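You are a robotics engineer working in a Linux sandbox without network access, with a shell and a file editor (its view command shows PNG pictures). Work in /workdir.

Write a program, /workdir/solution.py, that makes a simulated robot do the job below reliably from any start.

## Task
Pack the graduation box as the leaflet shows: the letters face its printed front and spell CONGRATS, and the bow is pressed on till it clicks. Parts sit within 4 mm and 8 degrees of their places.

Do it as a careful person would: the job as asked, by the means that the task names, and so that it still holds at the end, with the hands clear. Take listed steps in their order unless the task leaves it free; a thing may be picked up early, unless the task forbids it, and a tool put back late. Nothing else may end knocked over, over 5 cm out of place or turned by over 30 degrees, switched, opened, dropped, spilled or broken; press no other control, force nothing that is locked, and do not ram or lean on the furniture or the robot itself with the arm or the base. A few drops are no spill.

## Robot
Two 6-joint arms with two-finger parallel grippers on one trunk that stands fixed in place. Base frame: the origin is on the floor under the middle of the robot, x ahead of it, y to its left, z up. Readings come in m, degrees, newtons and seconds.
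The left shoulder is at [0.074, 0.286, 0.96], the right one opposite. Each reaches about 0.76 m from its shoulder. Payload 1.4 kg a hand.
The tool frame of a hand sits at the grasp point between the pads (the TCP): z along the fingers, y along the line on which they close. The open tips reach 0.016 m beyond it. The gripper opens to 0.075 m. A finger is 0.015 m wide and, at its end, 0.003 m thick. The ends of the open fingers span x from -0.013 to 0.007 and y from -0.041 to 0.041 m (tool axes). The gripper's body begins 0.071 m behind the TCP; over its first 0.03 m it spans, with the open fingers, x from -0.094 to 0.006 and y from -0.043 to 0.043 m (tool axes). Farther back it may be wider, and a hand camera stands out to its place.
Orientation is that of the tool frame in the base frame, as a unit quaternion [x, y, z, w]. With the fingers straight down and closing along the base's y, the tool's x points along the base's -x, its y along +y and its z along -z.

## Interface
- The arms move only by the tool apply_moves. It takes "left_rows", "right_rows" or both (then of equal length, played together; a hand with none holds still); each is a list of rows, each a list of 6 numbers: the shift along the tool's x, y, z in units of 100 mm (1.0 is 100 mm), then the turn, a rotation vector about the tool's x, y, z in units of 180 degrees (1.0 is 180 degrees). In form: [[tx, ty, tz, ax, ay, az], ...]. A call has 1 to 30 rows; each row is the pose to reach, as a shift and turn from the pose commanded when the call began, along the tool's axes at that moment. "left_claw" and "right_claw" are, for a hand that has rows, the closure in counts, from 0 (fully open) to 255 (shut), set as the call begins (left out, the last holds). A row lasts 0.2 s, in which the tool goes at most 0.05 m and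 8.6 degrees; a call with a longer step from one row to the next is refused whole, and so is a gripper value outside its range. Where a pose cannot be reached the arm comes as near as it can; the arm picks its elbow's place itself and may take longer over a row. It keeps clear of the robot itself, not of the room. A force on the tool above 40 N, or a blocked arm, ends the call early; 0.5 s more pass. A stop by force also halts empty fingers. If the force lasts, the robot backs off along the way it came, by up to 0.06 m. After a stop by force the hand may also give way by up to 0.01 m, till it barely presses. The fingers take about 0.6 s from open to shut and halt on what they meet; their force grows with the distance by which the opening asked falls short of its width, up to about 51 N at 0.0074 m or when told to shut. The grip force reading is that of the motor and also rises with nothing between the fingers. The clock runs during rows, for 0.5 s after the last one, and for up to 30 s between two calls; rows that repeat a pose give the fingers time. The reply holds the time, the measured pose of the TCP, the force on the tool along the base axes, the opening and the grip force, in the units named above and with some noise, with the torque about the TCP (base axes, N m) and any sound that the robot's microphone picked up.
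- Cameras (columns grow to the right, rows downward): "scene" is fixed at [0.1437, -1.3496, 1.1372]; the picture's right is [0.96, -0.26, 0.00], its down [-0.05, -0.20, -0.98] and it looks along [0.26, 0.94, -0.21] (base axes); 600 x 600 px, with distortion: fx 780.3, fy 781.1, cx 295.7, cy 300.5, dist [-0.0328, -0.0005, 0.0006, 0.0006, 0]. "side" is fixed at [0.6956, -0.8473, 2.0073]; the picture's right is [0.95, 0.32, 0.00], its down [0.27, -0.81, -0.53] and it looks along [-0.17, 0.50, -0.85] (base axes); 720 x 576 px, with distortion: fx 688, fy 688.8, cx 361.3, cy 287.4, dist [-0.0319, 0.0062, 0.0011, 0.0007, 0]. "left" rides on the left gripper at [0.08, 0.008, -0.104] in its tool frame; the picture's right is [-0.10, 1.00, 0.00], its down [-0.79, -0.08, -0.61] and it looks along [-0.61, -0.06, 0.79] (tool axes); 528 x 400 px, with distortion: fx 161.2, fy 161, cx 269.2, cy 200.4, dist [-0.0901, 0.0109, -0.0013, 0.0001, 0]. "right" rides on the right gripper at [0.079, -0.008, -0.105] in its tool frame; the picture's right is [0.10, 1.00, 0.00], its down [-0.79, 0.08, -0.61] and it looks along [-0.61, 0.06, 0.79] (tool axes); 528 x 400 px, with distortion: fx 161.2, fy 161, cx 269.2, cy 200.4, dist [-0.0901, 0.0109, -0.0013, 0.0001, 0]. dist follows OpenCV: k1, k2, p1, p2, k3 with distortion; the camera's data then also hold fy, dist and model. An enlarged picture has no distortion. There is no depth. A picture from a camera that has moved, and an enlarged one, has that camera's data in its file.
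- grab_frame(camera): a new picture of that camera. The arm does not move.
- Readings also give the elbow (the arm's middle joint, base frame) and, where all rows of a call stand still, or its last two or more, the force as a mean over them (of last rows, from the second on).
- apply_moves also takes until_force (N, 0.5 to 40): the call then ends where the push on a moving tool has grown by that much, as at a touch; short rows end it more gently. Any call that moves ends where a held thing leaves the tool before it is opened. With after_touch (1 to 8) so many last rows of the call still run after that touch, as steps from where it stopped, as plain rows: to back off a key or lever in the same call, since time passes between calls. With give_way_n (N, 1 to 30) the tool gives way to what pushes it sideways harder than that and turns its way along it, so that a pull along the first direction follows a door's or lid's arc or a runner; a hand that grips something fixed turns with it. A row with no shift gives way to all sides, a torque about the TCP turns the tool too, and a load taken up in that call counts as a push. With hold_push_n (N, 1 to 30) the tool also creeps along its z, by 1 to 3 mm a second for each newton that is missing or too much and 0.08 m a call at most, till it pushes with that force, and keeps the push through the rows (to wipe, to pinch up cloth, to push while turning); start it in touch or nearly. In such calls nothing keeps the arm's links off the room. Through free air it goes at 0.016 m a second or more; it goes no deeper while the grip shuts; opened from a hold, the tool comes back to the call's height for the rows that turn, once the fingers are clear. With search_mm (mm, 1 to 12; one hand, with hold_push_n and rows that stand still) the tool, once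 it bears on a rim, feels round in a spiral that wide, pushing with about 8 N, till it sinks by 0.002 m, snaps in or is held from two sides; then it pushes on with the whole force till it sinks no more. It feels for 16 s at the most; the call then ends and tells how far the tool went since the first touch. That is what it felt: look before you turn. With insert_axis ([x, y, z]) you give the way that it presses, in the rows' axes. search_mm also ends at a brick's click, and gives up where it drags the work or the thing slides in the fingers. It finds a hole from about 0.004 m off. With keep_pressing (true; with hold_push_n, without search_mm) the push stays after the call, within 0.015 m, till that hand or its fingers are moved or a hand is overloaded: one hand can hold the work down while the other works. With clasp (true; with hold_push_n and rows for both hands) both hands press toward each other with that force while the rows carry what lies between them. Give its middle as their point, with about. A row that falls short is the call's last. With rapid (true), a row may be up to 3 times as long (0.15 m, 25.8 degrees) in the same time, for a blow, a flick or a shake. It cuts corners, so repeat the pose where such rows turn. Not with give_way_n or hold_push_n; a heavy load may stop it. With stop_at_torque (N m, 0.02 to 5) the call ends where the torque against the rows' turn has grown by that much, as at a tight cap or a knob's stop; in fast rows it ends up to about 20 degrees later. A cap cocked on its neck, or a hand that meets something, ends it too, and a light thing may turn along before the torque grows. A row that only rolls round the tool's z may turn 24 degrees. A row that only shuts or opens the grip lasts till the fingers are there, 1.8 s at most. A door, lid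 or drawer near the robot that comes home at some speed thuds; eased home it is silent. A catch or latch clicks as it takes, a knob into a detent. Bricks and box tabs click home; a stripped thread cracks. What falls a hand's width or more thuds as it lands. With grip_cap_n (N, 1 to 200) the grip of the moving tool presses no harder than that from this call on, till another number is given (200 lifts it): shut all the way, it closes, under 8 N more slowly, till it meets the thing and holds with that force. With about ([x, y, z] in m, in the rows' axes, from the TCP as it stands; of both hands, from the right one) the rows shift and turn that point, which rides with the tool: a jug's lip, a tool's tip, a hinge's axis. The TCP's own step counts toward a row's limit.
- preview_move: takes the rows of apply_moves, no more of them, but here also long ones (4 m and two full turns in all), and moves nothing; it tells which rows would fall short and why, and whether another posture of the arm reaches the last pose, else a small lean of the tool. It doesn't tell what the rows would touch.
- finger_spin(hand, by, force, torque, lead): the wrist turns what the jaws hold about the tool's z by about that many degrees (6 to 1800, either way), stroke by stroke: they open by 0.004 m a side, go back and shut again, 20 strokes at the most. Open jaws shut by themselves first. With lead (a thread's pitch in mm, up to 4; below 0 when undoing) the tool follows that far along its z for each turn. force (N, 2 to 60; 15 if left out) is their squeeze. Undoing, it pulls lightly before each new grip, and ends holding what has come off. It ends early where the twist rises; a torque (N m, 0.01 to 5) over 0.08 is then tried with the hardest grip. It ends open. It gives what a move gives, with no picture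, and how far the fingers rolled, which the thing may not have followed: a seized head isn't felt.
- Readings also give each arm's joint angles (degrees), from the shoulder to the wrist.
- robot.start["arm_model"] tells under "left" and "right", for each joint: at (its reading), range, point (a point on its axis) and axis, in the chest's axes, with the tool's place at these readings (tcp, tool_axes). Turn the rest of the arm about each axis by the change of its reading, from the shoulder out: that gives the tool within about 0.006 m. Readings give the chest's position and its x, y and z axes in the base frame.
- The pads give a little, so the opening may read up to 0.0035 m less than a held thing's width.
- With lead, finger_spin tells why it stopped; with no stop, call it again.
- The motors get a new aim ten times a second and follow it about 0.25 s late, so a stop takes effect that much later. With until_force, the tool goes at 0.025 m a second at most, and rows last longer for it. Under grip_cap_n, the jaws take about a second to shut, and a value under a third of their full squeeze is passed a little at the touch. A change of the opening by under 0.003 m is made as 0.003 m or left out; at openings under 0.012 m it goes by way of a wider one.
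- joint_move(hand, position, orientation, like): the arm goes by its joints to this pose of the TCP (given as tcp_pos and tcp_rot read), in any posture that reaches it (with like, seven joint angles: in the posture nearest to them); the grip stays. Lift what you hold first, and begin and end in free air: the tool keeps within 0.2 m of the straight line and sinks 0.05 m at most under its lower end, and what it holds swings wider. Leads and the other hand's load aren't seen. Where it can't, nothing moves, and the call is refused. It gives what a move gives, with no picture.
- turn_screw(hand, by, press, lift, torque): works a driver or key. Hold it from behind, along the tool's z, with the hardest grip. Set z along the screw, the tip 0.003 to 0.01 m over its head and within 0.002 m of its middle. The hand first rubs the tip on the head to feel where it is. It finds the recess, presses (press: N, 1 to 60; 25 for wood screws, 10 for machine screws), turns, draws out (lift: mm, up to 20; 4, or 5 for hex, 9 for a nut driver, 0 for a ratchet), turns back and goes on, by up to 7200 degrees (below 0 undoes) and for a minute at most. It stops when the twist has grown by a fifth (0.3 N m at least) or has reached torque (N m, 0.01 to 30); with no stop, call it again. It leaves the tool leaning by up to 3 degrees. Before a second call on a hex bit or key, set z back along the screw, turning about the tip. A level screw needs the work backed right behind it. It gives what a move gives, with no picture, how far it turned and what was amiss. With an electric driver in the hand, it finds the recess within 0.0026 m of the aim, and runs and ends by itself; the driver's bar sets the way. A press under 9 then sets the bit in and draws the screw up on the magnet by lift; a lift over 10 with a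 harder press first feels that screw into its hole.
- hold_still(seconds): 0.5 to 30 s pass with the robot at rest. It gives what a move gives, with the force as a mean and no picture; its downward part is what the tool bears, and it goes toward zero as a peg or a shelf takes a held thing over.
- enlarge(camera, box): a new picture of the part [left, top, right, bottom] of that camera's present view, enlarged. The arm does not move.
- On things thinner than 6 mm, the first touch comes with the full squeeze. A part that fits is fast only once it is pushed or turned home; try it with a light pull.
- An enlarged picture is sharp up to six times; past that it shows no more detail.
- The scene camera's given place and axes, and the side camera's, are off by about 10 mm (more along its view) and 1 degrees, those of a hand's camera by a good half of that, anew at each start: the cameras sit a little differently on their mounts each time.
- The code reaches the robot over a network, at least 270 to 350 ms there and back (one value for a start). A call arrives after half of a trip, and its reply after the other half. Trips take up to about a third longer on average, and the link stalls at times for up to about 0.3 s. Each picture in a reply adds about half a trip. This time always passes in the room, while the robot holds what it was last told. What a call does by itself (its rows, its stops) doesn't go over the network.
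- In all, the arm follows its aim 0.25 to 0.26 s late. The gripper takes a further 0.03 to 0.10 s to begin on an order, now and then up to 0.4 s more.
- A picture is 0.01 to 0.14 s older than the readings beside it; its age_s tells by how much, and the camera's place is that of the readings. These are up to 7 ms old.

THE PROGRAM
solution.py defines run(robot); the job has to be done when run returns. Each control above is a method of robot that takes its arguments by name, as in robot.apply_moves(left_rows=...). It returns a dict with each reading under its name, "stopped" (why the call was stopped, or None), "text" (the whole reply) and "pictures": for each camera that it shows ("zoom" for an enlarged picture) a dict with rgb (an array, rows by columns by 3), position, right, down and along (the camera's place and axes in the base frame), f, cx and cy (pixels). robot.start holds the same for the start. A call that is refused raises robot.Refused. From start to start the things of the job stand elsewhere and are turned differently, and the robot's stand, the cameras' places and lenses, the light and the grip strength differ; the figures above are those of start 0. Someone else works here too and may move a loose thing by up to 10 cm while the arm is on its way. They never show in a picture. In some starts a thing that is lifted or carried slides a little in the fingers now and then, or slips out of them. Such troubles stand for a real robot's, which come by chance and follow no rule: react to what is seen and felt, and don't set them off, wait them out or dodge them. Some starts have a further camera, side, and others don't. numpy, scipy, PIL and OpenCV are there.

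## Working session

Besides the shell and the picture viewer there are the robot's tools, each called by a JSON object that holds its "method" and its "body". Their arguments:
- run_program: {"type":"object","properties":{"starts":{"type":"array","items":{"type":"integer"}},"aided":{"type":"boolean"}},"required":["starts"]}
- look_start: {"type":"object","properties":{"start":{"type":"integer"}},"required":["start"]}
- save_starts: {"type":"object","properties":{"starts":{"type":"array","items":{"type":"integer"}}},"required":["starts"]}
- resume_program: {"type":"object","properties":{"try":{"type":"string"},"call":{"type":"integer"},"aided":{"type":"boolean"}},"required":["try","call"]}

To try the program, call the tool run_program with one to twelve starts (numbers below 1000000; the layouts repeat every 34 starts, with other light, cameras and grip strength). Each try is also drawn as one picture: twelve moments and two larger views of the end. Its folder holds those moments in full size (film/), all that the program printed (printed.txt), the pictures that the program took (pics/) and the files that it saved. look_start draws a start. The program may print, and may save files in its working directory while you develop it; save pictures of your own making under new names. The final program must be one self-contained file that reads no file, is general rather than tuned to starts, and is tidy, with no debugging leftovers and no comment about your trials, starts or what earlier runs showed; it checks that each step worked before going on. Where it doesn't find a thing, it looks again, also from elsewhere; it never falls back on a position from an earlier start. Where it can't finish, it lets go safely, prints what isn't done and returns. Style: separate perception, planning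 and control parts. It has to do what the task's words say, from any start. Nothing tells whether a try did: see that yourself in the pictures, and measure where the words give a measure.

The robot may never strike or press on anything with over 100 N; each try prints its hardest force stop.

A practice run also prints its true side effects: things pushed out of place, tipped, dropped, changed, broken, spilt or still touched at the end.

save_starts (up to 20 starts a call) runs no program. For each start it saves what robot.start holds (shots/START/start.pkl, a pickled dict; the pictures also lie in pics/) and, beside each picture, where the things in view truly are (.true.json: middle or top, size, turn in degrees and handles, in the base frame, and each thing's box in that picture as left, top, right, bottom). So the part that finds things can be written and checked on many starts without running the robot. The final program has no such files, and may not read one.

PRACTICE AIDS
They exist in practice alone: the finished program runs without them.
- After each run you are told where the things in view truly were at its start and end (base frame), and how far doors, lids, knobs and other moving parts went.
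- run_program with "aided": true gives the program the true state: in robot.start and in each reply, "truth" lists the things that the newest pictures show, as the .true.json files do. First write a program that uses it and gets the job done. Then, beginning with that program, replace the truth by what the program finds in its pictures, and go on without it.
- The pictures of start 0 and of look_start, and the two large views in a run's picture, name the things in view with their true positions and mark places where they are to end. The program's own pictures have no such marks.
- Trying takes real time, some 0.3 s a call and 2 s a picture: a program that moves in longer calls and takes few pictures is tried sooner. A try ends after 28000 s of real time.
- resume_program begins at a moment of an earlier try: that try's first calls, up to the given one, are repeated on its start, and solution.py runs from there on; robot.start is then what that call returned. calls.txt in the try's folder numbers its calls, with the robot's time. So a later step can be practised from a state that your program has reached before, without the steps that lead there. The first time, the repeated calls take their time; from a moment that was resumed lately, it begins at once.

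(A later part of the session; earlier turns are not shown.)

```bash
cd /workdir; cat src/45_survey.py; cat runs/074_start38/out.txt | tail -40
```

```text
# ======================================================================================
# Perception: what stands where
# ======================================================================================

@dataclass(eq=False)
class Thing:
    name: str
    shape: Shape
    pose: np.ndarray
    base: "Thing" = None
    is_askew: bool = False

    def __post_init__(self):
        self.level, self.trail, self.false_alarms = self.pose[2, 3], [], 0

    @property
    def middle(self):
        return carry(self.pose, [0, 0, self.shape.height / 2])

    @property
    def bottom(self):
        """The lowest thing of the stack that it belongs to."""
        return self.base.bottom if self.base else self

    def hides(self, camera, points):
        return self.shape.hides(carry(inverse(self.pose), camera), carry(inverse(self.pose), points))

    def distance(self, points):
        """From each point to the thing; negative inside it and under it."""
        x, y, z = np.moveaxis(carry(inverse(self.pose), points), -1, 0)
        nearest = np.inf
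        for middle_x, middle_y, half_x, half_y, rounding, top in self.shape.columns:
            beside = corner_distance(np.abs(x - middle_x) - half_x, np.abs(y - middle_y) - half_y) - rounding
            nearest = np.minimum(nearest, corner_distance(beside, z - top))
        return nearest

    def beside(self, spots):
        """From each spot of the table to the thing's footprint."""
        return self.distance(np.concatenate([spots[..., :2], np.full(spots.shape[:-1] + (1,), -1.0)], -1))


@dataclass(eq=False)
class RoundThing:
    """A candidate for a cake or the bow: how plainly its icing shows, its colour, and how it fits as either."""

    icing: float
    tint: tuple
    as_cake: np.ndarray
    as_bow: Fit


def corner_distance(first, second):
    return np.hypot(np.maximum(first, 0), np.maximum(second, 0)) + np.minimum(np.maximum(first, second), 0)


def best_views(views, point, radius, count):
    """The views that show the point largest and from the steepest angle."""
    def merit(view):
        ray = origin(view.pose) - point
        return view.focal / length(ray) * (max(ray[2], 0) / length(ray)) ** 1.5

    showing = [view for view in views if view.shows(view.project(point + circle(radius, 0))[0]).all()]
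    return sorted(showing, key=merit, reverse=True)[:count]


def narrowing(reach):
    return np.r_[reach, np.geomspace(reach, MM, 6)]


def colours_at(views, points):
    return np.concatenate([np.zeros((0, 3))] + [sample(view.rgb, view.project(points)[0]) for view in views])


def clear_of(things, margin):
    return lambda spots: np.min([thing.beside(spots) for thing in things], 0) > margin


def table_outline(views, table, things):
    """The convex outline of the plain surface round the things."""
    plain = (plan_map(views, "table", table) > 0.7).astype(np.uint8)
    patches = cv2.connectedComponents(cv2.morphologyEx(plain, cv2.MORPH_OPEN, np.ones((9, 9), np.uint8)))[1].ravel()
    spots = lattice(PLAN_X, PLAN_Y)
    spots = spots[(patches > 0) & np.isin(patches, patches[~clear_of(things, 0.02)(spots)])]
    return spots[hull(spots * 1000)]


class Scene:
    """All parts of the kit. The cakes are listed in no order, the picks in the order of their letters."""

    def __init__(self, views, box, scale, chest):
        self.table, self.scale = box[2, 3], scale
        self.things = []
        self.box = self.add("box", Box(scale), box)
        self.insert = self.find("insert", Insert(scale), views)
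        self.rack = self.find("rack", Rack(scale), views)
        self.lid = self.find("lid", Lid(scale), views)
        self.leaflet = self.find_leaflet(views)
        self.outline = table_outline(views, self.table, self.things)
        self.cakes, self.bow = self.find_round_things(views)
        self.picks = self.find_picks(views)
        self.add("stand", Stand(), shift(*chest))
        self.box.shape.plan_colour, self.rack.shape = "not table", BareRack(scale)

    def add(self, *description):
        self.things.append(Thing(*description))
        return self.things[-1]

    def move(self, thing, pose):
        """Notes a new pose of the thing, and of all that stands on it."""
        for other in self.things:
            if other.base is thing:
                other.level += pose[2, 3] - thing.pose[2, 3]
                self.move(other, pose @ inverse(thing.pose) @ other.pose)
        thing.pose = pose

    def others(self, *things):
        return [thing for thing in self.things if thing not in things]

    def stack(self, bottom):
        return [thing for thing in self.things if thing.bottom is bottom]

    @property
    def loose_things(self):
        """The cakes and the bow, as far as they are on the table."""
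        return [thing for thing in self.cakes + [self.bow] if not thing.base]

    def blockers(self, thing):
        """What may hide a part of the thing."""
        return [other for other in self.others(thing) if other.beside(thing.middle) < thing.shape.radius + 0.1]

    def measure(self, thing, views, reach, rise=2.5 * MM):
        """Fits a thing that stands within reach of where it is thought to be."""
        prior, wobble = upright(*origin(thing.pose)[:2], thing.level, heading(thing.pose)), thing.shape.wobble
        if thing.is_askew:
            prior, wobble, rise = thing.pose, 10 * DEG, reach
        guess = thing.pose if has_fallen(thing.pose) else thing.shape.settle(views, thing.pose, reach)
        spread = [reach, reach, rise, wobble, wobble, 10 * DEG]
        return fit_shape(views, thing.shape, guess, spread, narrowing(reach), self.blockers(thing), prior)

    def accept(self, thing, fit):
        self.move(thing, fit.pose if thing.is_askew else thing.shape.levelled(fit.pose))

    def measure_held(self, thing, view):
        """Fits a thing in the fingers, and tells whether it has slid there, as it has if that fits clearly better."""
        def fit(pose, reach, blockers):
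            found = fit_shape([view], shape, squash @ pose, [reach] * 3 + [reach / 0.04] * 3, narrowing(reach), blockers)
            return replace(found, pose=inverse(squash) @ found.pose)

        def merit(found):
            slip = unscrew(inverse(pad) @ found.pose @ inverse(thing.pose) @ pad)
            evidence = found.evidence - 0.35 * max(found.points - first.points, 0)
            return evidence / max(first.points, 1) - length(slip[:3]) / 0.06 - shape.steadiness * abs(slip[4])

        shape, pad, blockers = thing.shape, view.hand @ shift(*PAD), self.blockers(thing)
        share = min(1, view.gap / (shape.grip.width * shape.unit)) if shape.is_springy else 1
        squash = pad @ np.diag([1, share, 1, 1]) @ inverse(pad)
        first = fit(thing.pose, 2 * MM, blockers)
        if first.support > shape.sure_support:
            return first, False
        slides = lattice([-5, 0, 5], [0, -5, -10], [-10, 10]), lattice([0], [0], [-45, -32, -20, -5, 5, 20, 32, 45])
        x, z, angle = (np.concatenate(slides) * [MM, MM, DEG]).T
        fits = [fit(pose, 4 * MM, blockers) for pose in shift(z=z) @ pad @ shift(x) @ turn(Y, angle) @ inverse(pad) @ thing.pose]
        slid = max(fits + [fit(pose, 2 * MM, []) for pose in shape.swung(thing.pose)], key=merit)
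        return (slid, True) if merit(slid) > merit(first) + 0.025 + 0.3 * (1 - shape.sure_support) else (first, False)

    def find(self, name, shape, views):
        score, pose = candidates(views, shape, self.table, 1, clear_of(self.things, 0.04))[0]
        if score < shape.least_score:
            raise Trouble(f"the {name} was not found")
        return self.add(name, shape, pose)

    def landmark(self, thing):
        """The part by which the thing's stack is found best."""
        return self.lid if self.lid.bottom is thing.bottom else thing.bottom

    def move_stack(self, thing, pose):
        self.move(thing.bottom, pose @ inverse(thing.pose) @ thing.bottom.pose)

    def guesses(self, thing, view):
        """Where a lost thing may be."""
        others = [other for other in self.others(thing.bottom) if not other.base and other.pose[2, 3] < self.table + 0.01]
        clear = clear_of(others, -1 if thing.shape.snug and not thing.base else 0.012)
        found = candidates([view], thing.shape, thing.level, 3, lambda spots: clear(spots) & (depth_in(self.outline, spots) > 0))
        return [alike(pose, thing.pose) for score, pose in found if score > 0.2]

    def confirm(self, thing, pose, view):
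        """Whether the thing is at about that pose, which is then noted."""
        last, rim = thing.pose, carry(pose, thing.shape.footprint)
        leans = thing.shape.snug and not thing.base and not clear_of(self.others(thing), 0)(rim).all()
        thing.is_askew, thing.level = leans or lean(pose) > 0, pose[2, 3]
        self.move_stack(thing, pose)
        fit = self.measure(thing, [view], 5 * MM if thing.shape.patch else 14 * MM)
        note("again", thing, [view], fit)
        if fit.points < 30 or fit.trust < 0.6:
            self.move_stack(thing, last)
            return False
        if not thing.shape.patch:
            self.move_stack(thing, thing.shape.levelled(fit.pose))
            self.accept(thing, fit)
        return True

    def may_rest(self, thing, points):
        """Whether a small thing may have come to rest at these points."""
        nearest = np.min([other.distance(points) for other in self.others(thing)], 0)
        rests = (nearest > 0) & (np.minimum(nearest, points[..., 2] - self.table) < thing.shape.height)
        lookalikes = [other for other in self.others(thing) if other.shape.symmetry == thing.shape.symmetry > 2]
        return rests & (depth_in(self.outline, points[..., :2]) > 0) & clear_of(lookalikes + [self.leaflet], 0.012)(points)

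    def recognise(self, thing, views, point):
        """The best fit of a small thing that is at about that point, whichever way up."""
        def fit(pose, reaches):
            return fit_shape(views, shape, pose, [0.015] * 3 + [30 * DEG] * 3, reaches, blockers)

        shape = thing.shape
        blockers = [other for other in self.others(thing) if other.beside(point) < 0.04]
        poses = shift(*point) @ attitudes(shape.spins) @ shift(z=-shape.patch[1] * shape.unit)
        rough = sorted((fit(pose, [8 * MM, 5 * MM, 2.5 * MM]) for pose in poses), key=lambda found: -found.evidence)
        return max((fit(found.pose, np.geomspace(5, 2, 5) * MM) for found in rough[:12]), key=lambda found: found.evidence)

    def at_rest(self, thing, pose):
        """A small thing's pose, put right by what it stands or lies on."""
        shape = thing.shape
        if isinstance(shape, Pick):
            feet = np.r_[origin(self.rack_holes()), [carry(cake.pose, [0, 0, Cake.HOLE_FLOOR * shape.unit]) for cake in self.cakes]]
            standing = upright(*origin(shape.levelled(pose)), np.arctan2(-pose[0, 1], pose[1, 1]))
            foot = min(feet, key=lambda foot: length(foot - origin(standing)))
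            if length((foot - origin(standing)) * [1, 1, 1.5]) < 12 * MM:
                return shift(z=foot[2] - standing[2, 3]) @ standing
        elif lean(pose) < 10 * DEG:
            pose = shape.levelled(pose)
        height = carry(pose, shape.corners)[:, 2].min() - self.table
        return shift(z=-height) @ pose if height < 6 * MM and self.box.beside(origin(pose)) > 0 else pose

    def small_guesses(self, thing, views):
        """Where and how a lost small thing may lie."""
        radius, height = np.array(thing.shape.patch) * thing.shape.unit
        points = patches(views, thing.shape.tint, radius, self.table, lambda points: self.may_rest(thing, points))
        fits = sorted((self.recognise(thing, views, point) for point in points), key=lambda fit: -fit.evidence)
        note("seen", thing, views, fits)
        return [self.at_rest(thing, fit.pose) for fit in fits if fit.support > thing.shape.finding_support and fit.points > 40
                and self.may_rest(thing, carry(fit.pose, [0, 0, height]) + [0, 0, 5 * MM])]

    def rack_holes(self):
        return self.rack.pose @ shift(*Rack.HOLES.T * self.rack.shape.unit, Rack.FLOOR * self.rack.shape.unit)

    def find_leaflet(self, views):
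        def score(poses):
            return shape.pictures(views, poses) * clear_of(self.things, -0.02)(carry(poses, shape.footprint)).all(-1)

        shape, behind = Leaflet(self.scale), upright(*origin(self.box.pose) + [0.25, 0, 0], -np.pi / 2)
        pose = climb(score, behind, 0.18, 0.015, 18 * DEG, 6 * DEG)
        if score(pose) < shape.least_score:
            raise Trouble("the leaflet was not found")
        return self.add("leaflet", shape, pose)

    def round_things(self, views, allowed, count):
        cake, bow, found = Cake(self.scale), Bow(self.scale), []
        for score, pose in candidates(views, cake, self.table, count, allowed):
            best = best_views(views, carry(pose, [0, 0, 0.03]), 0.022, 1)
            if best and score > cake.least_score:
                settled = cake.settle(best, pose)
                icing = cake.icing(best, settled)
                pixels = colours_at(best, carry(settled, cake.spokes(np.pi / 8)))
                crumb = tuple(np.median(pixels[pixels[:, 2] <= np.median(pixels[:, 2])], 0))
                as_bow = fit_shape(best, bow, bow.settle(best, pose), [6 * MM, 6 * MM, 2 * MM, DEG, DEG, 10 * DEG], narrowing(4 * MM))
                found.append(RoundThing(icing, crumb, settled, as_bow))
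        return found

    def find_round_things(self, views):
        def allowed(spots):
            return clear_of(self.things, 0.012)(spots) & (depth_in(self.outline, spots) > 0.01) & (spots[:, 0] < FARTHEST)

        found = sorted(self.round_things(views, allowed, 30), key=lambda entry: -entry.icing)
        golden = max((entry for entry in found if entry.as_bow.support > Bow.finding_support),
                     key=lambda entry: entry.as_bow.support, default=None)
        iced = [entry for entry in found if entry is not golden and entry.icing > Cake.LEAST_ICING][:len(FLAVOURS)]
        if not golden or len(iced) < len(FLAVOURS):
            raise Trouble("a cake or the bow was not found")
        misses = length(np.array([entry.tint for entry in iced])[:, None] - [CRUMBS[flavour] for flavour in FLAVOURS])
        cakes = [self.add(FLAVOURS[j] + " cake", Cake(self.scale, iced[i].tint), iced[i].as_cake)
                 for i, j in zip(*linear_sum_assignment(misses))]
        pose = golden.as_bow.pose
        return cakes, self.add("bow", Bow(self.scale, golden.tint), upright(*origin(pose)[:2], self.table, heading(pose)))

    def find_picks(self, views):
        poses, unit = self.rack_holes(), self.rack.shape.unit
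        disc = lattice(np.arange(-12, 13, 2), np.arange(-6, 7, 2), Pick.MIDDLE + np.arange(0, 15, 2)) * unit
        colours = []
        for pose in poses:
            pixels = colours_at(best_views(views, carry(pose, disc.mean(0)), 0.008, 2), carry(pose, disc))
            if not len(pixels):
                raise Trouble("a letter pick was not found")
            colours.append(np.median(pixels[vivid(pixels) >= np.percentile(vivid(pixels), 85)], 0))
        order = linear_sum_assignment(wrap(LETTER_HUES[:, None] - hue(np.array(colours))) ** 2)[1]
        return [self.add("pick " + letter, Pick(self.scale, tuple(colours[i]), letter), poses[i], self.rack) for letter, i in zip(LETTERS, order)]cat: runs/074_start38/out.txt: No such file or directory
```

```bash
cd /workdir; cat src/10_geometry.py src/20_robot.py src/25_shapes.py
```

```text
"""Packs the graduation cake box: insert, cakes, letter picks, lid and bow."""
import contextlib
import itertools
from dataclasses import dataclass, replace

import cv2
import numpy as np
from scipy.optimize import least_squares, linear_sum_assignment
from scipy.spatial import ConvexHull
from scipy.spatial.transform import Rotation

MM = 0.001
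DEG = np.pi / 180
X, Y, Z = range(3)


class Trouble(Exception):
    """A step did not work as planned."""


class Stopped(Trouble):
    """The robot has ended a move early."""


class OutOfReach(Trouble):
    """No hand can take a thing where it is."""

    def __init__(self, thing):
        super().__init__(f"the {thing.name} is out of reach")


class Lost(Trouble):
    """A thing is not where it was thought to be."""

    def __init__(self, thing):
        super().__init__(f"the {thing.name} is not where it was")
        self.thing = thing


class Unseen(Lost):
    """A picture does not show a thing where it was thought to be."""


# ======================================================================================
# Geometry. Poses are 4 x 4 matrices, or stacks of them.
# ======================================================================================

def turn(axis, angle):
    angle = np.asarray(angle, float)
    pose = np.zeros(angle.shape + (4, 4)) + np.eye(4)
    i, j = (axis + 1) % 3, (axis + 2) % 3
    pose[..., i, i] = pose[..., j, j] = np.cos(angle)
    pose[..., j, i], pose[..., i, j] = np.sin(angle), -np.sin(angle)
    return pose


def shift(x=0.0, y=0.0, z=0.0):
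    offset = np.stack(np.broadcast_arrays(x, y, z), -1)
    pose = np.zeros(offset.shape[:-1] + (4, 4)) + np.eye(4)
    pose[..., :3, 3] = offset
    return pose


def upright(x, y, z, yaw=0.0):
    return shift(x, y, z) @ turn(Z, yaw)


def inverse(pose):
    return np.linalg.inv(pose)


def screw(twist):
    """The pose of a shift (first three numbers) and a rotation vector (last three)."""
    twist = np.asarray(twist, float)
    pose = shift(twist[..., 0], twist[..., 1], twist[..., 2])
    pose[..., :3, :3] = Rotation.from_rotvec(twist[..., 3:]).as_matrix()
    return pose


def unscrew(pose):
    return np.concatenate([pose[..., :3, 3], Rotation.from_matrix(pose[..., :3, :3]).as_rotvec()], -1)


def carry(pose, points):
    """Points of a frame, given in the frame that the pose refers to."""
    points = np.asarray(points, float)
    if points.ndim == 1:
        return pose[..., :3, :3] @ points + pose[..., :3, 3]
    return points @ np.swapaxes(pose[..., :3, :3], -1, -2) + pose[..., None, :3, 3]


def origin(pose):
    return pose[..., :3, 3]


def heading(pose):
    return np.arctan2(pose[..., 1, 0] - pose[..., 0, 1], pose[..., 0, 0] + pose[..., 1, 1])


def lean(pose):
    return np.arccos(np.clip(pose[..., 2, 2], -1, 1))


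def has_fallen(pose):
    return lean(pose) > 40 * DEG


def alike(pose, other):
    """The pose, turned half round if that makes it face more like the other."""
    return pose @ turn(Z, np.pi * round((heading(other) - heading(pose)) / np.pi))


def wrap(angle, period=2 * np.pi):
    return (angle + period / 2) % period - period / 2


def length(vectors):
    return np.linalg.norm(vectors, axis=-1)


def unit_length(vectors):
    return vectors / length(vectors)[..., None]


def apart(a, b):
    """Horizontal distance of two poses."""
    return length(origin(a)[..., :2] - origin(b)[..., :2])


def ramp(value, low, high):
    return np.clip((value - low) / (high - low), 0, 1)


def rectangle(half_x, half_y, z, per_side=1):
    corners = np.array([[1, 1], [-1, 1], [-1, -1], [1, -1], [1, 1]]) * [half_x, half_y]
    flat = np.concatenate([np.linspace(a, b, per_side, endpoint=False) for a, b in zip(corners, corners[1:])])
    return np.c_[flat, np.full(len(flat), z)]


def circle(radius, z, x=0.0, y=0.0, count=24):
    angle = np.arange(count) * 2 * np.pi / count
    return np.c_[x + radius * np.cos(angle), y + radius * np.sin(angle), np.full(count, z)]


def lattice(*axes):
    """All combinations of the given values, one to a row."""
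    return np.stack(np.meshgrid(*axes, indexing="ij"), -1).reshape(-1, len(axes))


def attitudes(spins):
    """Turns that point the z axis all round the sphere, each with these spins about it."""
    return np.array([turn(Z, yaw) @ turn(X, tilt) @ turn(Z, spin) for tilt in np.arange(0, 181, 30) * DEG for spin in spins
                     for yaw in np.linspace(0, 2 * np.pi, 1 + int(13.5 * np.sin(tilt)), endpoint=False)])


def part_above(solid, heights):
    """The part of a convex solid that lies above a plane, given the heights of its corners over that plane."""
    above, below = lattice(np.flatnonzero(heights > 0), np.flatnonzero(heights <= 0)).T
    shares = heights[above] / (heights[above] - heights[below])
    return np.r_[solid[heights > 0], solid[above] + shares[:, None] * (solid[below] - solid[above])]


def planes_of(solid):
    return np.unique(np.round(ConvexHull(solid).equations, 6), axis=0)


def pierce(planes, start, ends, margin=1.5 * MM):
    """Whether each line from the start to an end passes through the convex solid with these planes."""
    slope = (ends - start) @ planes[:, :3].T + 1e-12
    crossing = (margin - planes[:, :3] @ start - planes[:, 3]) / slope
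    return np.where(slope < 0, crossing, 0).max(1, initial=0) < np.where(slope > 0, crossing, 1).min(1, initial=1)


# ======================================================================================
# The robot's model
# ======================================================================================

JOINT_LOW = np.array([-140, -70, 24, -83, 8, -112]) * DEG
JOINT_HIGH = np.array([140, 112, 165, 85, 172, 112]) * DEG
UPPER_ARM, FOREARM, FOREARM_OFFSET, WRIST_LINK = 0.264, 0.245, 0.06, 0.074
SHOULDER_OUT = 0.02
FLANGE_TO_TCP = np.array([0.044, 0.0, 0.1663])
FULL_GAP, NEAREST, FARTHEST = 0.075, 0.23, 0.83
PAD, TIP = np.array([[-2.5, 0, 9.5], [6, 0, 16]]) * MM
CAMERA, CAMERA_RADIUS = np.array([0.09, 0, -0.12]), 0.016

# Sections of a finger in the tool frame (mm): z, x of its back, x of its front, inner y, outer y.
FINGER = np.array([[16, 6, -5, 0, 2.8], [14, 6, -7.3, 0, 3.2], [8, 6, -12.5, 0, 4.25], [0, 6, -19.5, 0.1, 5.7],
                   [-10, 6, -28.4, 0.8, 7.35], [-25, 6.4, -41.5, 1.7, 13.3], [-42, 6.4, -59.2, 2.9, 20.6]]) * MM


def finger_solids(gap):
    """Both fingers as convex pieces."""
    solids = []
    for side in (1, -1):
        sections = [lattice([back, front], side * (gap / 2 + np.array([inner, outer])), [z])
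                    for z, back, front, inner, outer in FINGER]
        solids += [np.r_[a, b] for a, b in zip(sections, sections[1:])]
    return solids


def hand_balls(gap):
    """The fingers without their very tips, the gripper's body and the camera, as centres and radii."""
    fingers = [lattice(np.linspace(back, front, 3), np.array([-1, 1]) * (gap / 2 + outer), [z])
               for z, back, front, _, outer in FINGER[2:]]
    centres = np.concatenate(fingers + [lattice([0.006, -0.044, -0.094], [-0.043, 0, 0.043], [-0.065, -0.1]),
                                        CAMERA + lattice([0], [-0.008, 0.008], [0])])
    return centres, np.r_[np.zeros(len(centres) - 2), CAMERA_RADIUS, CAMERA_RADIUS]


def tool_pose(point, azimuth, tilt):
    """The hand with level jaws and its fingers swung from straight down towards the azimuth."""
    point = np.asarray(point, float)
    return upright(point[..., 0], point[..., 1], point[..., 2], azimuth) @ turn(Y, np.pi - np.asarray(tilt))


def gravity_load(joints):
    """Torque of the arm's own weight on the shoulder and the elbow."""
    forearm = joints[..., 1] + joints[..., 2]
    elbow = 1.48 * np.sin(forearm + joints[..., 3]) + 4.76 * np.sin(forearm) - 1.34 * np.cos(forearm)
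    return np.stack([elbow + 8.0 * np.sin(joints[..., 1]), elbow], -1)


class Kinematics:
    """One arm: its nominal chain, which the readings follow, and the errors found by calibration."""

    MOST_DRIFT = 0.15
    PLAY_WIDTH = np.array([0.25, 3, 3, 1.5, 0.7, 0.7]) * DEG
    BACKLASH = np.array([0.18, 0.22, 0.06, 0.08, 0.18, 0.08]) * DEG

    def __init__(self, side, chest):
        self.sign = 1 if side == "right" else -1
        self.base = np.asarray(chest) + [0.06, -0.3 * self.sign, 0.0]
        self.offsets = np.zeros(6)
        self.flex = np.zeros(2)
        self.drift = np.zeros(6)
        self.backlash = self.BACKLASH
        self.stance = np.eye(4)
        self.mount = np.eye(4)
        self.camera_in_hand = np.eye(4)

    def forward(self, joints):
        q = np.moveaxis(np.asarray(joints), -1, 0)
        return (shift(*self.base) @ turn(Z, self.sign * q[0]) @ shift(SHOULDER_OUT) @ turn(Y, q[1])
                @ shift(z=UPPER_ARM) @ turn(Y, q[2]) @ shift(-FOREARM_OFFSET, 0, FOREARM) @ turn(Y, q[3])
                @ shift(z=WRIST_LINK) @ turn(X, self.sign * (q[4] - np.pi / 2)) @ turn(Z, self.sign * q[5])
                @ shift(*FLANGE_TO_TCP))

    def backward(self, pose):
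        wrist = carry(pose, -FLANGE_TO_TCP) - self.base
        azimuth = np.arctan2(wrist[..., 1], wrist[..., 0])
        local = turn(Z, -azimuth) @ pose
        pitch = np.arctan2(local[..., 0, 2], local[..., 2, 2]) % (2 * np.pi)
        swing = -np.arcsin(np.clip(local[..., 1, 2], -1, 1))
        roll = np.arctan2(local[..., 1, 0], local[..., 1, 1])
        out = length(wrist[..., :2]) - SHOULDER_OUT - WRIST_LINK * np.sin(pitch)
        up = wrist[..., 2] - WRIST_LINK * np.cos(pitch)
        lower = np.hypot(FOREARM_OFFSET, FOREARM)
        bend = np.arccos(np.clip((out ** 2 + up ** 2 - UPPER_ARM ** 2 - lower ** 2) / (2 * UPPER_ARM * lower), -1, 1))
        shoulder = np.arctan2(out, up) - np.arctan2(lower * np.sin(bend), UPPER_ARM + lower * np.cos(bend))
        elbow = bend + np.arctan2(FOREARM_OFFSET, FOREARM)
        return np.stack([self.sign * azimuth, shoulder, elbow, pitch - shoulder - elbow,
                         np.pi / 2 + self.sign * swing, self.sign * roll], -1)

    def play(self, lag):
        """How far the links trail the motors, for the lag of the motors behind their commands."""
        return -self.backlash * np.tanh(lag / self.PLAY_WIDTH)

    def error(self, joints):
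        """True minus read joint angles: offsets, sag, and a drift of the hand that the joints make up to a limit."""
        small, pose = 1e-4, self.forward(joints)
        pose[..., :3, :3] = Rotation.from_rotvec(small * self.drift[3:]).as_matrix() @ pose[..., :3, :3]
        pose[..., :3, 3] += small * self.drift[:3]
        drift = wrap(self.backward(pose) - joints) / small
        error = self.offsets + drift / np.maximum(1, np.abs(drift).max(-1, keepdims=True) / self.MOST_DRIFT)
        error[..., 1:3] += self.flex * gravity_load(joints)
        return error

    def camera(self, joints):
        return self.stance @ self.forward(joints + self.error(joints)) @ self.mount

    def hand(self, joints):
        """Where the fingers truly are at these joint angles."""
        return self.camera(joints) @ inverse(self.camera_in_hand)

    def joints(self, hand, rounds=8):
        """The joint angles that put the fingers there; outside the limits if it is out of reach."""
        true = self.backward(inverse(self.stance) @ hand @ (self.camera_in_hand @ inverse(self.mount)))
        joints = true - self.offsets
        for _ in range(rounds):
            joints = true - self.error(np.clip(joints, JOINT_LOW, JOINT_HIGH))
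        joints[..., 2] = np.where(true[..., 2] < JOINT_LOW[2] - 3 * DEG, true[..., 2], joints[..., 2])
        return joints

    def margin(self, hand):
        """Angle to the nearest joint limit; negative out of reach."""
        joints = self.joints(hand, 2)
        return np.minimum(joints - JOINT_LOW, JOINT_HIGH - joints).min(-1)

    def azimuth(self, point):
        return np.arctan2(point[..., 1] - self.base[1], point[..., 0] - self.base[0])

    def jacobian(self, joints, point):
        """Motion of a point of the hand, and turn of the hand, for each joint (base axes)."""
        step = 1e-4
        here, there = self.hand(joints), self.hand(joints + step * np.eye(6))
        return np.c_[carry(there, point) - carry(here, point), unscrew(there @ inverse(here))[:, 3:]].T / step


# ======================================================================================
# The parts. Sizes are in mm for the full-size kit; all of them follow one measured scale.
# A part's frame stands on its foot, with x along its long side. The box is printed on -y.
# ======================================================================================

# As the leaflet shows them: the back row, then the front row, each from the left.
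SLOTS = [(x, y) for y in (34, -34) for x in (-93, -31, 31, 93)]
FLAVOURS = ["chocolate", "lemon", "red velvet", "lemon", "lemon", "red velvet", "lemon", "chocolate"]
LETTERS = "CONGRATS"
CRUMBS = {"chocolate": (0.2, 0.16, 0.14), "lemon": (0.93, 0.65, 0.3), "red velvet": (0.45, 0.16, 0.17)}
LETTER_HUES = np.array([358, 26, 50, 114, 178, 219, 268, 336]) * DEG


def total(rgb):
    return rgb.sum(-1) + 0.05


def saturation(rgb):
    return (rgb.max(-1) - rgb.min(-1)) / total(rgb)


def yellowness(rgb):
    return np.maximum(np.minimum(rgb[..., 0], 1.3 * rgb[..., 1]) - rgb[..., 2], 0)


def hue(rgb):
    return np.arctan2(np.sqrt(3) * (rgb[..., 1] - rgb[..., 2]), 2 * rgb[..., 0] - rgb[..., 1] - rgb[..., 2])


def vivid(rgb):
    """Strong colours, and weaker ones that are no shade of wood."""
    cool = np.maximum(rgb[..., 2] - rgb[..., 1], rgb[..., 1] - rgb[..., 0]) / total(rgb)
    weak = ramp(saturation(rgb), 0.07, 0.13) * ramp(cool, 0.02, 0.06)
    return np.maximum(ramp(saturation(rgb), 0.3, 0.42), weak) * ramp(total(rgb), 0.4, 0.7)


COLOURS = {
    "navy": lambda c: ramp((c[..., 2] - c[..., 0]) / total(c), 0.06, 0.16),
    "gold": lambda c: ramp(yellowness(c) / total(c), 0.06, 0.18),
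    "deep gold": lambda c: ramp(yellowness(c) / total(c), 0.133, 0.242),
    "filled box": lambda c: np.max([COLOURS["navy"](c), COLOURS["gold"](c), ramp(total(c), 0.7, 0.45)], 0),
    "not table": lambda c: np.maximum(ramp((c[..., 0] - c[..., 2]) / total(c), 0.04, 0.12), ramp(total(c), 1.7, 1.2)),
    "table": lambda c: ramp(total(c), 1.8, 2.3) * ramp(saturation(c), 0.08, 0.04),
    "crumb": lambda c: -0.8 * np.log(c[..., 2] + 0.04),
    "blue": lambda c: c[..., 2],
    "dark": lambda c: -np.log(total(c)),
    "ink": lambda c: -0.7 * np.log(c[..., 0] + 0.05),
    "red share": lambda c: c[..., 0] / total(c),
    "vivid": vivid,
    "any": lambda c: 2.5 * np.log(c + 0.06),
    "ribbon": lambda c: yellowness(c) * (4 / total(c) + 2.2),
    "finger": lambda c: ramp(total(c) / 3, 0.65, 0.45) * ramp(saturation(c), 0.2, 0.1),
}


def block(half_x, half_y, low, high, per_side=1):
    return np.r_[rectangle(half_x, half_y, low, per_side), rectangle(half_x, half_y, high, per_side)]


def lathe(*profile):
    return np.concatenate([circle(radius, z) for radius, z in profile])


@dataclass
class Grip:
    """How a part is held: at spots (x, y, azimuth of the hand, cost), with the fingertips above a floor.
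< truncated lines 376-491 >
... replace(self.grip, height=21, floor=18, slack=7)
        self.solids = [solid * self.unit for solid in self.build(flare=0.5)]

    def veil(self):
        """Through the lid its colour is washed out, and glare may hide parts of it."""
        self.colour, self.least_support, self.usable_support = "dark", 0.2, 0.9

    def print_seen(self, views, pose):
        """How plainly the lettering shows on the wall at -y."""
        band = lattice(np.arange(-120, 121, 2), [-73.5], [9, 11, 13, 15])
        views = [view for view in views if self.faces(view, pose, band[len(band) // 2], [0, -1, 0]) > 0.3]
        lettered, blank = band[np.abs(band[:, 0]) < 60], band[np.abs(band[:, 0]) > 90]
        return [contrast([view], "red share", lettered * self.unit, blank * self.unit, pose) for view in views]

    def faces(self, view, pose, point, normal):
        ray = carry(inverse(pose), origin(view.pose)) - point * self.unit
        return ray @ normal / length(ray)


class Insert(Shape):
    colour = plan_colour = "gold"
    plan_height, least_support, snug, blind_tilt = 12, 0.58, True, 36 * DEG
    grip = Grip([(0, 0, 0, 0), (0, 0, 90 * DEG, 0)], 26, 16, 19, 14, slack=14)
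    COLUMNS = [(0, 0, 129, 69.45, 0, 12.7), (0, 0, 13.5, 5.6, 0, 34)]

    def build(self):
        legs = [np.r_[lattice([-129, 129], [side * 69.45, side * 67], [10.4]), lattice([-124.3, 124.3], [side * 65.1], [0])]
                for side in (1, -1)]
        return [block(129, 69.45, 10.4, 12.7, 6), block(13.5, 5.6, 12.7, 34)] + legs

    def hides(self, camera, points):
        rays = points - camera
        crossings = (camera + rays * (11.5 * self.unit - camera[2]) / rays[:, 2:])[:, None, :2] / self.unit
        through_hole = (length(crossings - SLOTS).min(1) < 17) & (unit_length(rays)[:, 2] < -0.3)
        return super().hides(camera, points) & ~through_hole

    def pattern(self, x, y):
        hole = np.min([np.hypot(x - a, y - b) for a, b in SLOTS], 0)
        edge = np.maximum(np.abs(x) - 129, np.abs(y) - 69.45)
        return (edge < -3) & (hole > 25), (hole < 16) | (edge > 6) & (edge < 14)

    def contour(self, view, pose):
        inward = -np.tile(circle(1, 0, count=16), (len(SLOTS), 1))
        rims = (np.repeat(np.c_[SLOTS, np.full(len(SLOTS), 12.7)], 16, 0) - 22 * inward) * self.unit
        rays = unit_length(carry(inverse(pose), origin(view.pose)) - rims)
        rims[np.sum(rays * inward, 1) > 0, 2] = 10.4 * self.unit
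        normals, steep = picture_normals(view, pose, rims, np.cross(inward, [0, 0, 1]), inward), rays[:, 2] > 0.3
        return super().contour(view, pose) + [(rims[steep], normals[steep], self.colour)]


class Cake(Shape):
    colour, plan_colour = "crumb", "not table"
    plan_height, plan_yaws, least_score, least_support = 30, [0.0], 0.25, 0.35
    COLUMNS = [(0, 0, 0, 0, 22.5, 31), (0, 0, 0, 0, 18, 37), (0, 0, 0, 0, 11, 40)]
    # It is held best by its flat sides, where the lines of icing end.
    symmetry, grip = 24, Grip([(0, 0, 0, 0), (-5, 0, 0, 3), (-9, 0, 0, 6)], 24, 15, 43.7, 200, squash=1, turn_costs=(0, 5, 5))
    patch, least_points = (21, 29), 70
    most_lean, is_springy = 6 * DEG, True
    LEAST_ICING, HOLE_FLOOR, HOLE_DEPTH = 0.15, 20, 20
    DOME = np.array([[21.7, 20.5], [22.4, 23.8], [22.1, 29.6], [17.1, 36.9], [9, 39]])
    SPOKE, SPOKE_RADIUS = np.array([[6.1, 39.8], [12.2, 38.7], [17.3, 36.3], [21.4, 30.8]]), 1.4

    def build(self):
        return [lathe(*self.DOME), lathe((19, 0), self.DOME[0])]

    def spokes(self, offset=0.0, radii=(9, 12, 15.5, 18.5)):
        """Points on the eight lines of icing, or that angle beside them."""
        profile = np.c_[radii, np.zeros(len(radii)), np.interp(radii, *self.SPOKE.T)]
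        return carry(turn(Z, np.arange(8) * np.pi / 4 + offset), profile).reshape(-1, 3) * self.unit

    def icing(self, views, poses):
        return contrast(views, "blue", self.spokes(), self.spokes(np.pi / 8), poses)

    def settle(self, views, pose, reach=12 * MM):
        return climb(lambda poses: self.icing(views, poses), pose, reach, 1.5 * MM, 22.5 * DEG, 7.5 * DEG)

    def contour(self, view, pose):
        radii = np.linspace(*self.SPOKE[[0, -1], 0], 8)
        points = self.spokes(radii=radii)
        along = unit_length(self.spokes(radii=radii + 0.1 * np.sign(radii.mean() - radii)) - points)
        camera = carry(inverse(pose), origin(view.pose))
        rays = unit_length(camera - points)
        facing = np.sum(unit_length(points - [0, 0, 12 * self.unit]) * rays, 1) > 0.45
        across, is_end = unit_length(np.cross(along, rays)), np.resize(np.isin(radii, radii[[0, -1]]), len(points))
        (dome, cup), from_above = self.solids, camera[2] > self.DOME[0, 1] * self.unit
        edges = [(*silhouette(view, pose, [dome], [] if from_above else [cup]), self.colour)]
        if unit_length(camera)[2] < 0.75:
            edges.append((*silhouette(view, pose, [cup], [dome] if from_above else []), "any"))
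        for side in (1, -1):
            rim = points + side * self.SPOKE_RADIUS * self.unit * across * np.where(is_end, 0.3, 1)[:, None]
            normals = np.where(is_end[:, None], picture_normals(view, pose, rim, across, along),
                               picture_normals(view, pose, rim, along, -side * across))
            edges.append((rim[facing], normals[facing], self.colour))
        return edges


class Bow(Shape):
    colour, plan_colour = "ribbon", "not table"
    plan_height, plan_yaws, least_score, least_support = 27, [0.0], 0.25, 0.4
    symmetry, grip = 24, Grip([(0, 0, 0, 0)], 20, 6, 47.2, 4)
    is_springy, patch = True, (21, 22)
    COLUMNS = [(0, 0, 0, 0, 24.5, 33)]
    LOOP = np.array([[2, 22], [14.3, 21.2], [19.9, 22.8], [23.8, 24.9], [24.9, 26.9], [23.1, 28.3], [18.7, 28.6], [12.9, 27.8]])
    LOOPS = turn(Z, np.arange(9) * 40 * DEG)

    def build(self):
        loop = np.r_[np.insert(self.LOOP, 1, -4, 1), np.insert(self.LOOP, 1, 4, 1)]
        return [lathe((16.8, 0), (16.8, 22)), *carry(self.LOOPS, loop), lathe((10, 22), (16, 31), (15, 33))]

    def contour(self, view, pose):
        return [(*silhouette(view, pose, self.solids[:-1], self.solids[-1:]), self.colour)]

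    def settle(self, views, pose, reach=12 * MM):
        tips = carry(self.LOOPS, lattice([20, 23], [-2.5, 2.5], [27])).reshape(-1, 3) * self.unit
        gaps = carry(self.LOOPS, [[21, 7.6, 26], [24, 8.7, 26], [28, -2, 26], [28, 2, 26]]).reshape(-1, 3) * self.unit
        return climb(lambda poses: contrast(views, self.colour, tips, gaps, poses), pose, reach, 1.5 * MM, 20 * DEG, 8 * DEG)


class Rack(Shape):
    plan_colour, plan_height, least_score = "vivid", 43, 0.45
    COLUMNS = [(0, 0, 102, 43, 0, 20)]
    HOLES, FLOOR = lattice([-76.5, -25.5, 25.5, 76.5], [-27.5, 27.5]), 5

    def build(self):
        return [block(102, 43, 0, 20)]

    def pattern(self, x, y):
        along, across = np.abs(np.abs(np.abs(x) - 51) - 25.5), np.abs(np.abs(y) - 27.5)
        return (along < 9) & (across < 4.5), (along > 20) & (along < 32) & (across < 8) | (np.abs(y) < 5) & (np.abs(x) < 90)


class BareRack(Rack):
    """The rack as it is known when picks are missing from it."""

    colour = plan_colour = "not table"
    plan_height = 12

    def pattern(self, x, y):
        edge = np.maximum(np.abs(x) - 102, np.abs(y) - 43)
        return (edge > -14) & (edge < -2), (edge > 14) & (edge < 26)


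class Pick(Shape):
    MIDDLE, STROKE = 38.5, 2.3
    HALF_WAY, wobble, pivot, steadiness = 26.5 / MIDDLE, 3 * DEG, MIDDLE, 0.3
    tolerance, blind_tilt = 1.4 * MM, 28 * DEG
    patch, finding_support, spins = (14.5, MIDDLE), 0.6, np.arange(0, 180, 45) * DEG
    jaw_axes = np.array([(x, 0, z) for x, z, _ in circle(1, 0) if abs(z) < 0.9] + [(0, 1, 0), (0, -1, 0)])
    grip, sure_support = Grip([(0, 0, 90 * DEG, 0)], MIDDLE, 0, 29, 12, slack=8, deeper=4), 0.95
    SWINGS = np.r_[lattice(np.arange(-14, 15, 4), [0]), lattice([-4, 0, 4], [-24, -14, -7, 7, 14, 24])] * DEG
    COLUMNS = [(0, 0, 14.5, 4, 0, 46), (0, 0, 9, 4, 0, 53)]
    # The discs with dark letters have the colours of the cakes and the insert, so their outline is not enough.
    DARK_LETTERS = {"O": circle(1, 0)[np.arange(-1, 24), :2] * [6, 8.1],
                    "N": np.concatenate([np.linspace(a, b, 9, endpoint=False) for a, b in
                                         itertools.pairwise(lattice([-5.45, 5.45], [-8.2, 8.2]))])}

    def __init__(self, scale, tint, letter):
        super().__init__(scale, tint)
        self.letter, self.colour = letter, tint

    def build(self):
        disc = lathe((13.5, -4), (14.5, -3), (14.5, 3), (13.5, 4))
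        return [disc[:, [0, 2, 1]] + [0, 0, self.MIDDLE], lathe((0.8, 0), (2.1, 2), (2.1, 24))]

    def swung(self, pose):
        middle, (roll, pitch) = shift(z=self.MIDDLE * self.unit), self.SWINGS.T
        return pose @ middle @ turn(X, pitch) @ turn(Y, roll) @ inverse(middle)

    def blindness(self, hands):
        """From straight above, the disc hides the stick."""
        return super().blindness(hands) + 12 * ramp(unit_length(carry(hands, CAMERA) - origin(hands))[..., 2], 0.9, 0.96)

    def contour(self, view, pose):
        disc, stick = self.solids
        points, normals = silhouette(view, pose, [stick], [disc])
        # The tip counts threefold, since little else tells how far the stick has swung towards the camera.
        tip = np.repeat(np.flatnonzero(points[:, 2] < 1.9 * self.unit), 2)
        edges = [(*silhouette(view, pose, [disc]), self.colour), (points, normals, "any"), (points[tip], normals[tip], "any")]
        ray = carry(inverse(pose), origin(view.pose)) - disc.mean(0)
        facing = unit_length(ray)[1]
        stroke = self.STROKE * self.unit * view.focal / length(ray)
        if self.letter in self.DARK_LETTERS and abs(facing) > 0.3 and stroke > 4.5:
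            line = np.insert(self.DARK_LETTERS[self.letter], 1, -4.2, 1) + [0, 0, self.MIDDLE]
            line = carry(turn(Z, np.pi * (facing > 0)), line * self.unit)
            along = unit_length(np.diff(line, axis=0))
            for side in (1, -1):
                across = np.cross(along, [0, side, 0])
                rim = (line[1:] + line[:-1]) / 2 + across * self.STROKE / 2 * self.unit
                edges.append((rim, picture_normals(view, pose, rim, along, across), "ink"))
        return edges


class Lid(Shape):
    """Of clear plastic; it is known by its ribbon."""

    colour, plan_colour, least_score = "ribbon", "deep gold", 0.5
    plan_height = TOP = 78
    HALF, snug, blind_tilt = (138, 78.4), True, 18 * DEG
    RIBBON, TAIL = 8, 20
    grip = Grip(lattice([0], [0], np.arange(0, 180, 10) * DEG, [0]), TOP + 9, TOP + 1, 21.2, 20, slack=12, weight=1.1)
    COLUMNS = [(0, 0, *HALF, 0, TOP), (0, 0, 0, 0, 10.6, TOP + 16)]

    def build(self):
        return [block(*self.HALF, 0, self.TOP, 6), lathe((10.6, self.TOP), (10.6, self.TOP + 16))]

    def opaque(self):
        return [block(self.RIBBON, self.HALF[1], self.TOP - 1, self.TOP)]

    def pattern(self, x, y):
        x, y = np.abs(x), np.abs(y)
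        return (x < 5) & (y < 75), (x > 12) & (x < 24) & (y < 75) | (x < 8) & (y > 84) & (y < 96)

    def blindness(self, hands):
        """The ribbon shows best from its ends."""
        return super().blindness(hands) + 10 * hands[..., 1, 1] ** 4

    def entry(self, pose, depth, arm_base):
        """The near corner goes down first, outside the box, and is then drawn against it."""
        sides = np.sign(carry(inverse(pose), arm_base)[:2])
        slopes = 6 * sides / self.HALF
        tipped = turn(Y, slopes[0]) @ turn(X, -slopes[1])
        return [pose @ shift(*out * MM * sides, depth + up * MM) @ tipped for out, up in ((5, 12), (5, 2), (-4, 2), (-4, -4))]

    def from_plan(self, views, pose):
        """Seen lengthways, the ribbon's tails look like more of its top, so the match may lie anywhere along it."""
        def points(heights, shares):
            half = np.r_[lattice([-4, 4], self.HALF[1:], heights), lattice([-4, 4], np.array(shares) * self.HALF[1], [self.TOP])]
            return np.r_[half, half * [1, -1, 1]] * self.unit

        marked = points([24, 32, 44, 64], [0.5, 0.8, 0.95])
        blank = np.r_[points([16, 8, -4], [1.06, 1.2, 1.5]), marked * [3.2, 1, 1]]
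        x, y, yaw = lattice(np.arange(-12, 13, 2) * MM, np.arange(-90, 91, 3) * MM, np.arange(-10, 11, 2) * DEG).T
        poses, views = pose @ upright(x, y, 0, yaw), best_views(views, carry(pose, marked.mean(0)), 0.05, 2)
        return poses[np.argmax(contrast(views, self.plan_colour, marked, blank, poses))] if views else pose

    def contour(self, view, pose):
        width, across, camera = self.RIBBON, self.HALF[1], carry(inverse(pose), origin(view.pose))
        pieces = [(lattice([-width, width], [side * across], [self.TAIL, self.TOP]) * self.unit, Y, 0.25) for side in (1, -1)]
        pieces.append((rectangle(width, across, self.TOP) * self.unit, Z, 0.12))
        facing = [piece for piece, normal, least in pieces if abs(unit_length(camera - piece.mean(0))[normal]) > least]
        points, normals = silhouette(view, pose, facing)
        on_near_fold = length(points[:, 1:] / self.unit - [np.sign(camera[1]) * across, self.TOP]) < 0.1
        clear = ~pierce(planes_of(self.solids[1]), camera, points) & ~(on_near_fold & (abs(camera[1]) > across * self.unit))
        # The clear knob shows only from above, and only where the ribbon is behind it.
        knob, outward = silhouette(view, pose, self.solids[1:], spacing=2)
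        rays = unit_length(camera - knob)
        behind = knob - rays * (knob[:, 2:] - self.TOP * self.unit) / np.maximum(rays[:, 2:], 0.3)
        shows = (rays[:, 2] > 0.3) & (np.abs(behind[:, 0]) < 0.8 * width * self.unit)
        return [(points[clear], normals[clear], self.colour), (knob[shows], -outward[shows], self.colour)]


class Stand(Shape):
    """The plate that carries the arms, and their shoulders, from the robot's chest."""

    COLUMNS = [(0, 0, 165, 413, 0, -97), (60, 300, 0, 0, 66, 90), (60, -300, 0, 0, 66, 90)]

    def build(self):
        return [block(160, 410, -140, -100)]


class Leaflet(Shape):
    """A card that leans back; it is known by the two pictures at its foot."""

    LEAN, berth, least_score = 35 * DEG, 30 * MM, 0.5
    COLUMNS = [(0, 100 + 0.35 * low, 222, 100 - 0.35 * low, 0, high)
               for low, high in itertools.pairwise([0, 15, 35, 60, 90, 130, 180, 270])]

    def pictures(self, views, poses):
        printed = np.r_[lattice(np.linspace(48, 154, 6), [0], [15, 34, 54, 73]), lattice([-130, -100, -70], [0], [32, 46])]
        blank = np.r_[lattice([-185, -168, -30, 20, 36, 167, 185], [0], [20, 45, 70]), lattice([-120, 50, 100, 150], [0], [-10, 3]),
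                      lattice([110, 130, 150], [0], [85]), lattice([-130, -115], [0], [16])]
        return contrast(views, "not table", printed * self.unit, blank * self.unit, poses @ turn(X, -self.LEAN))
```

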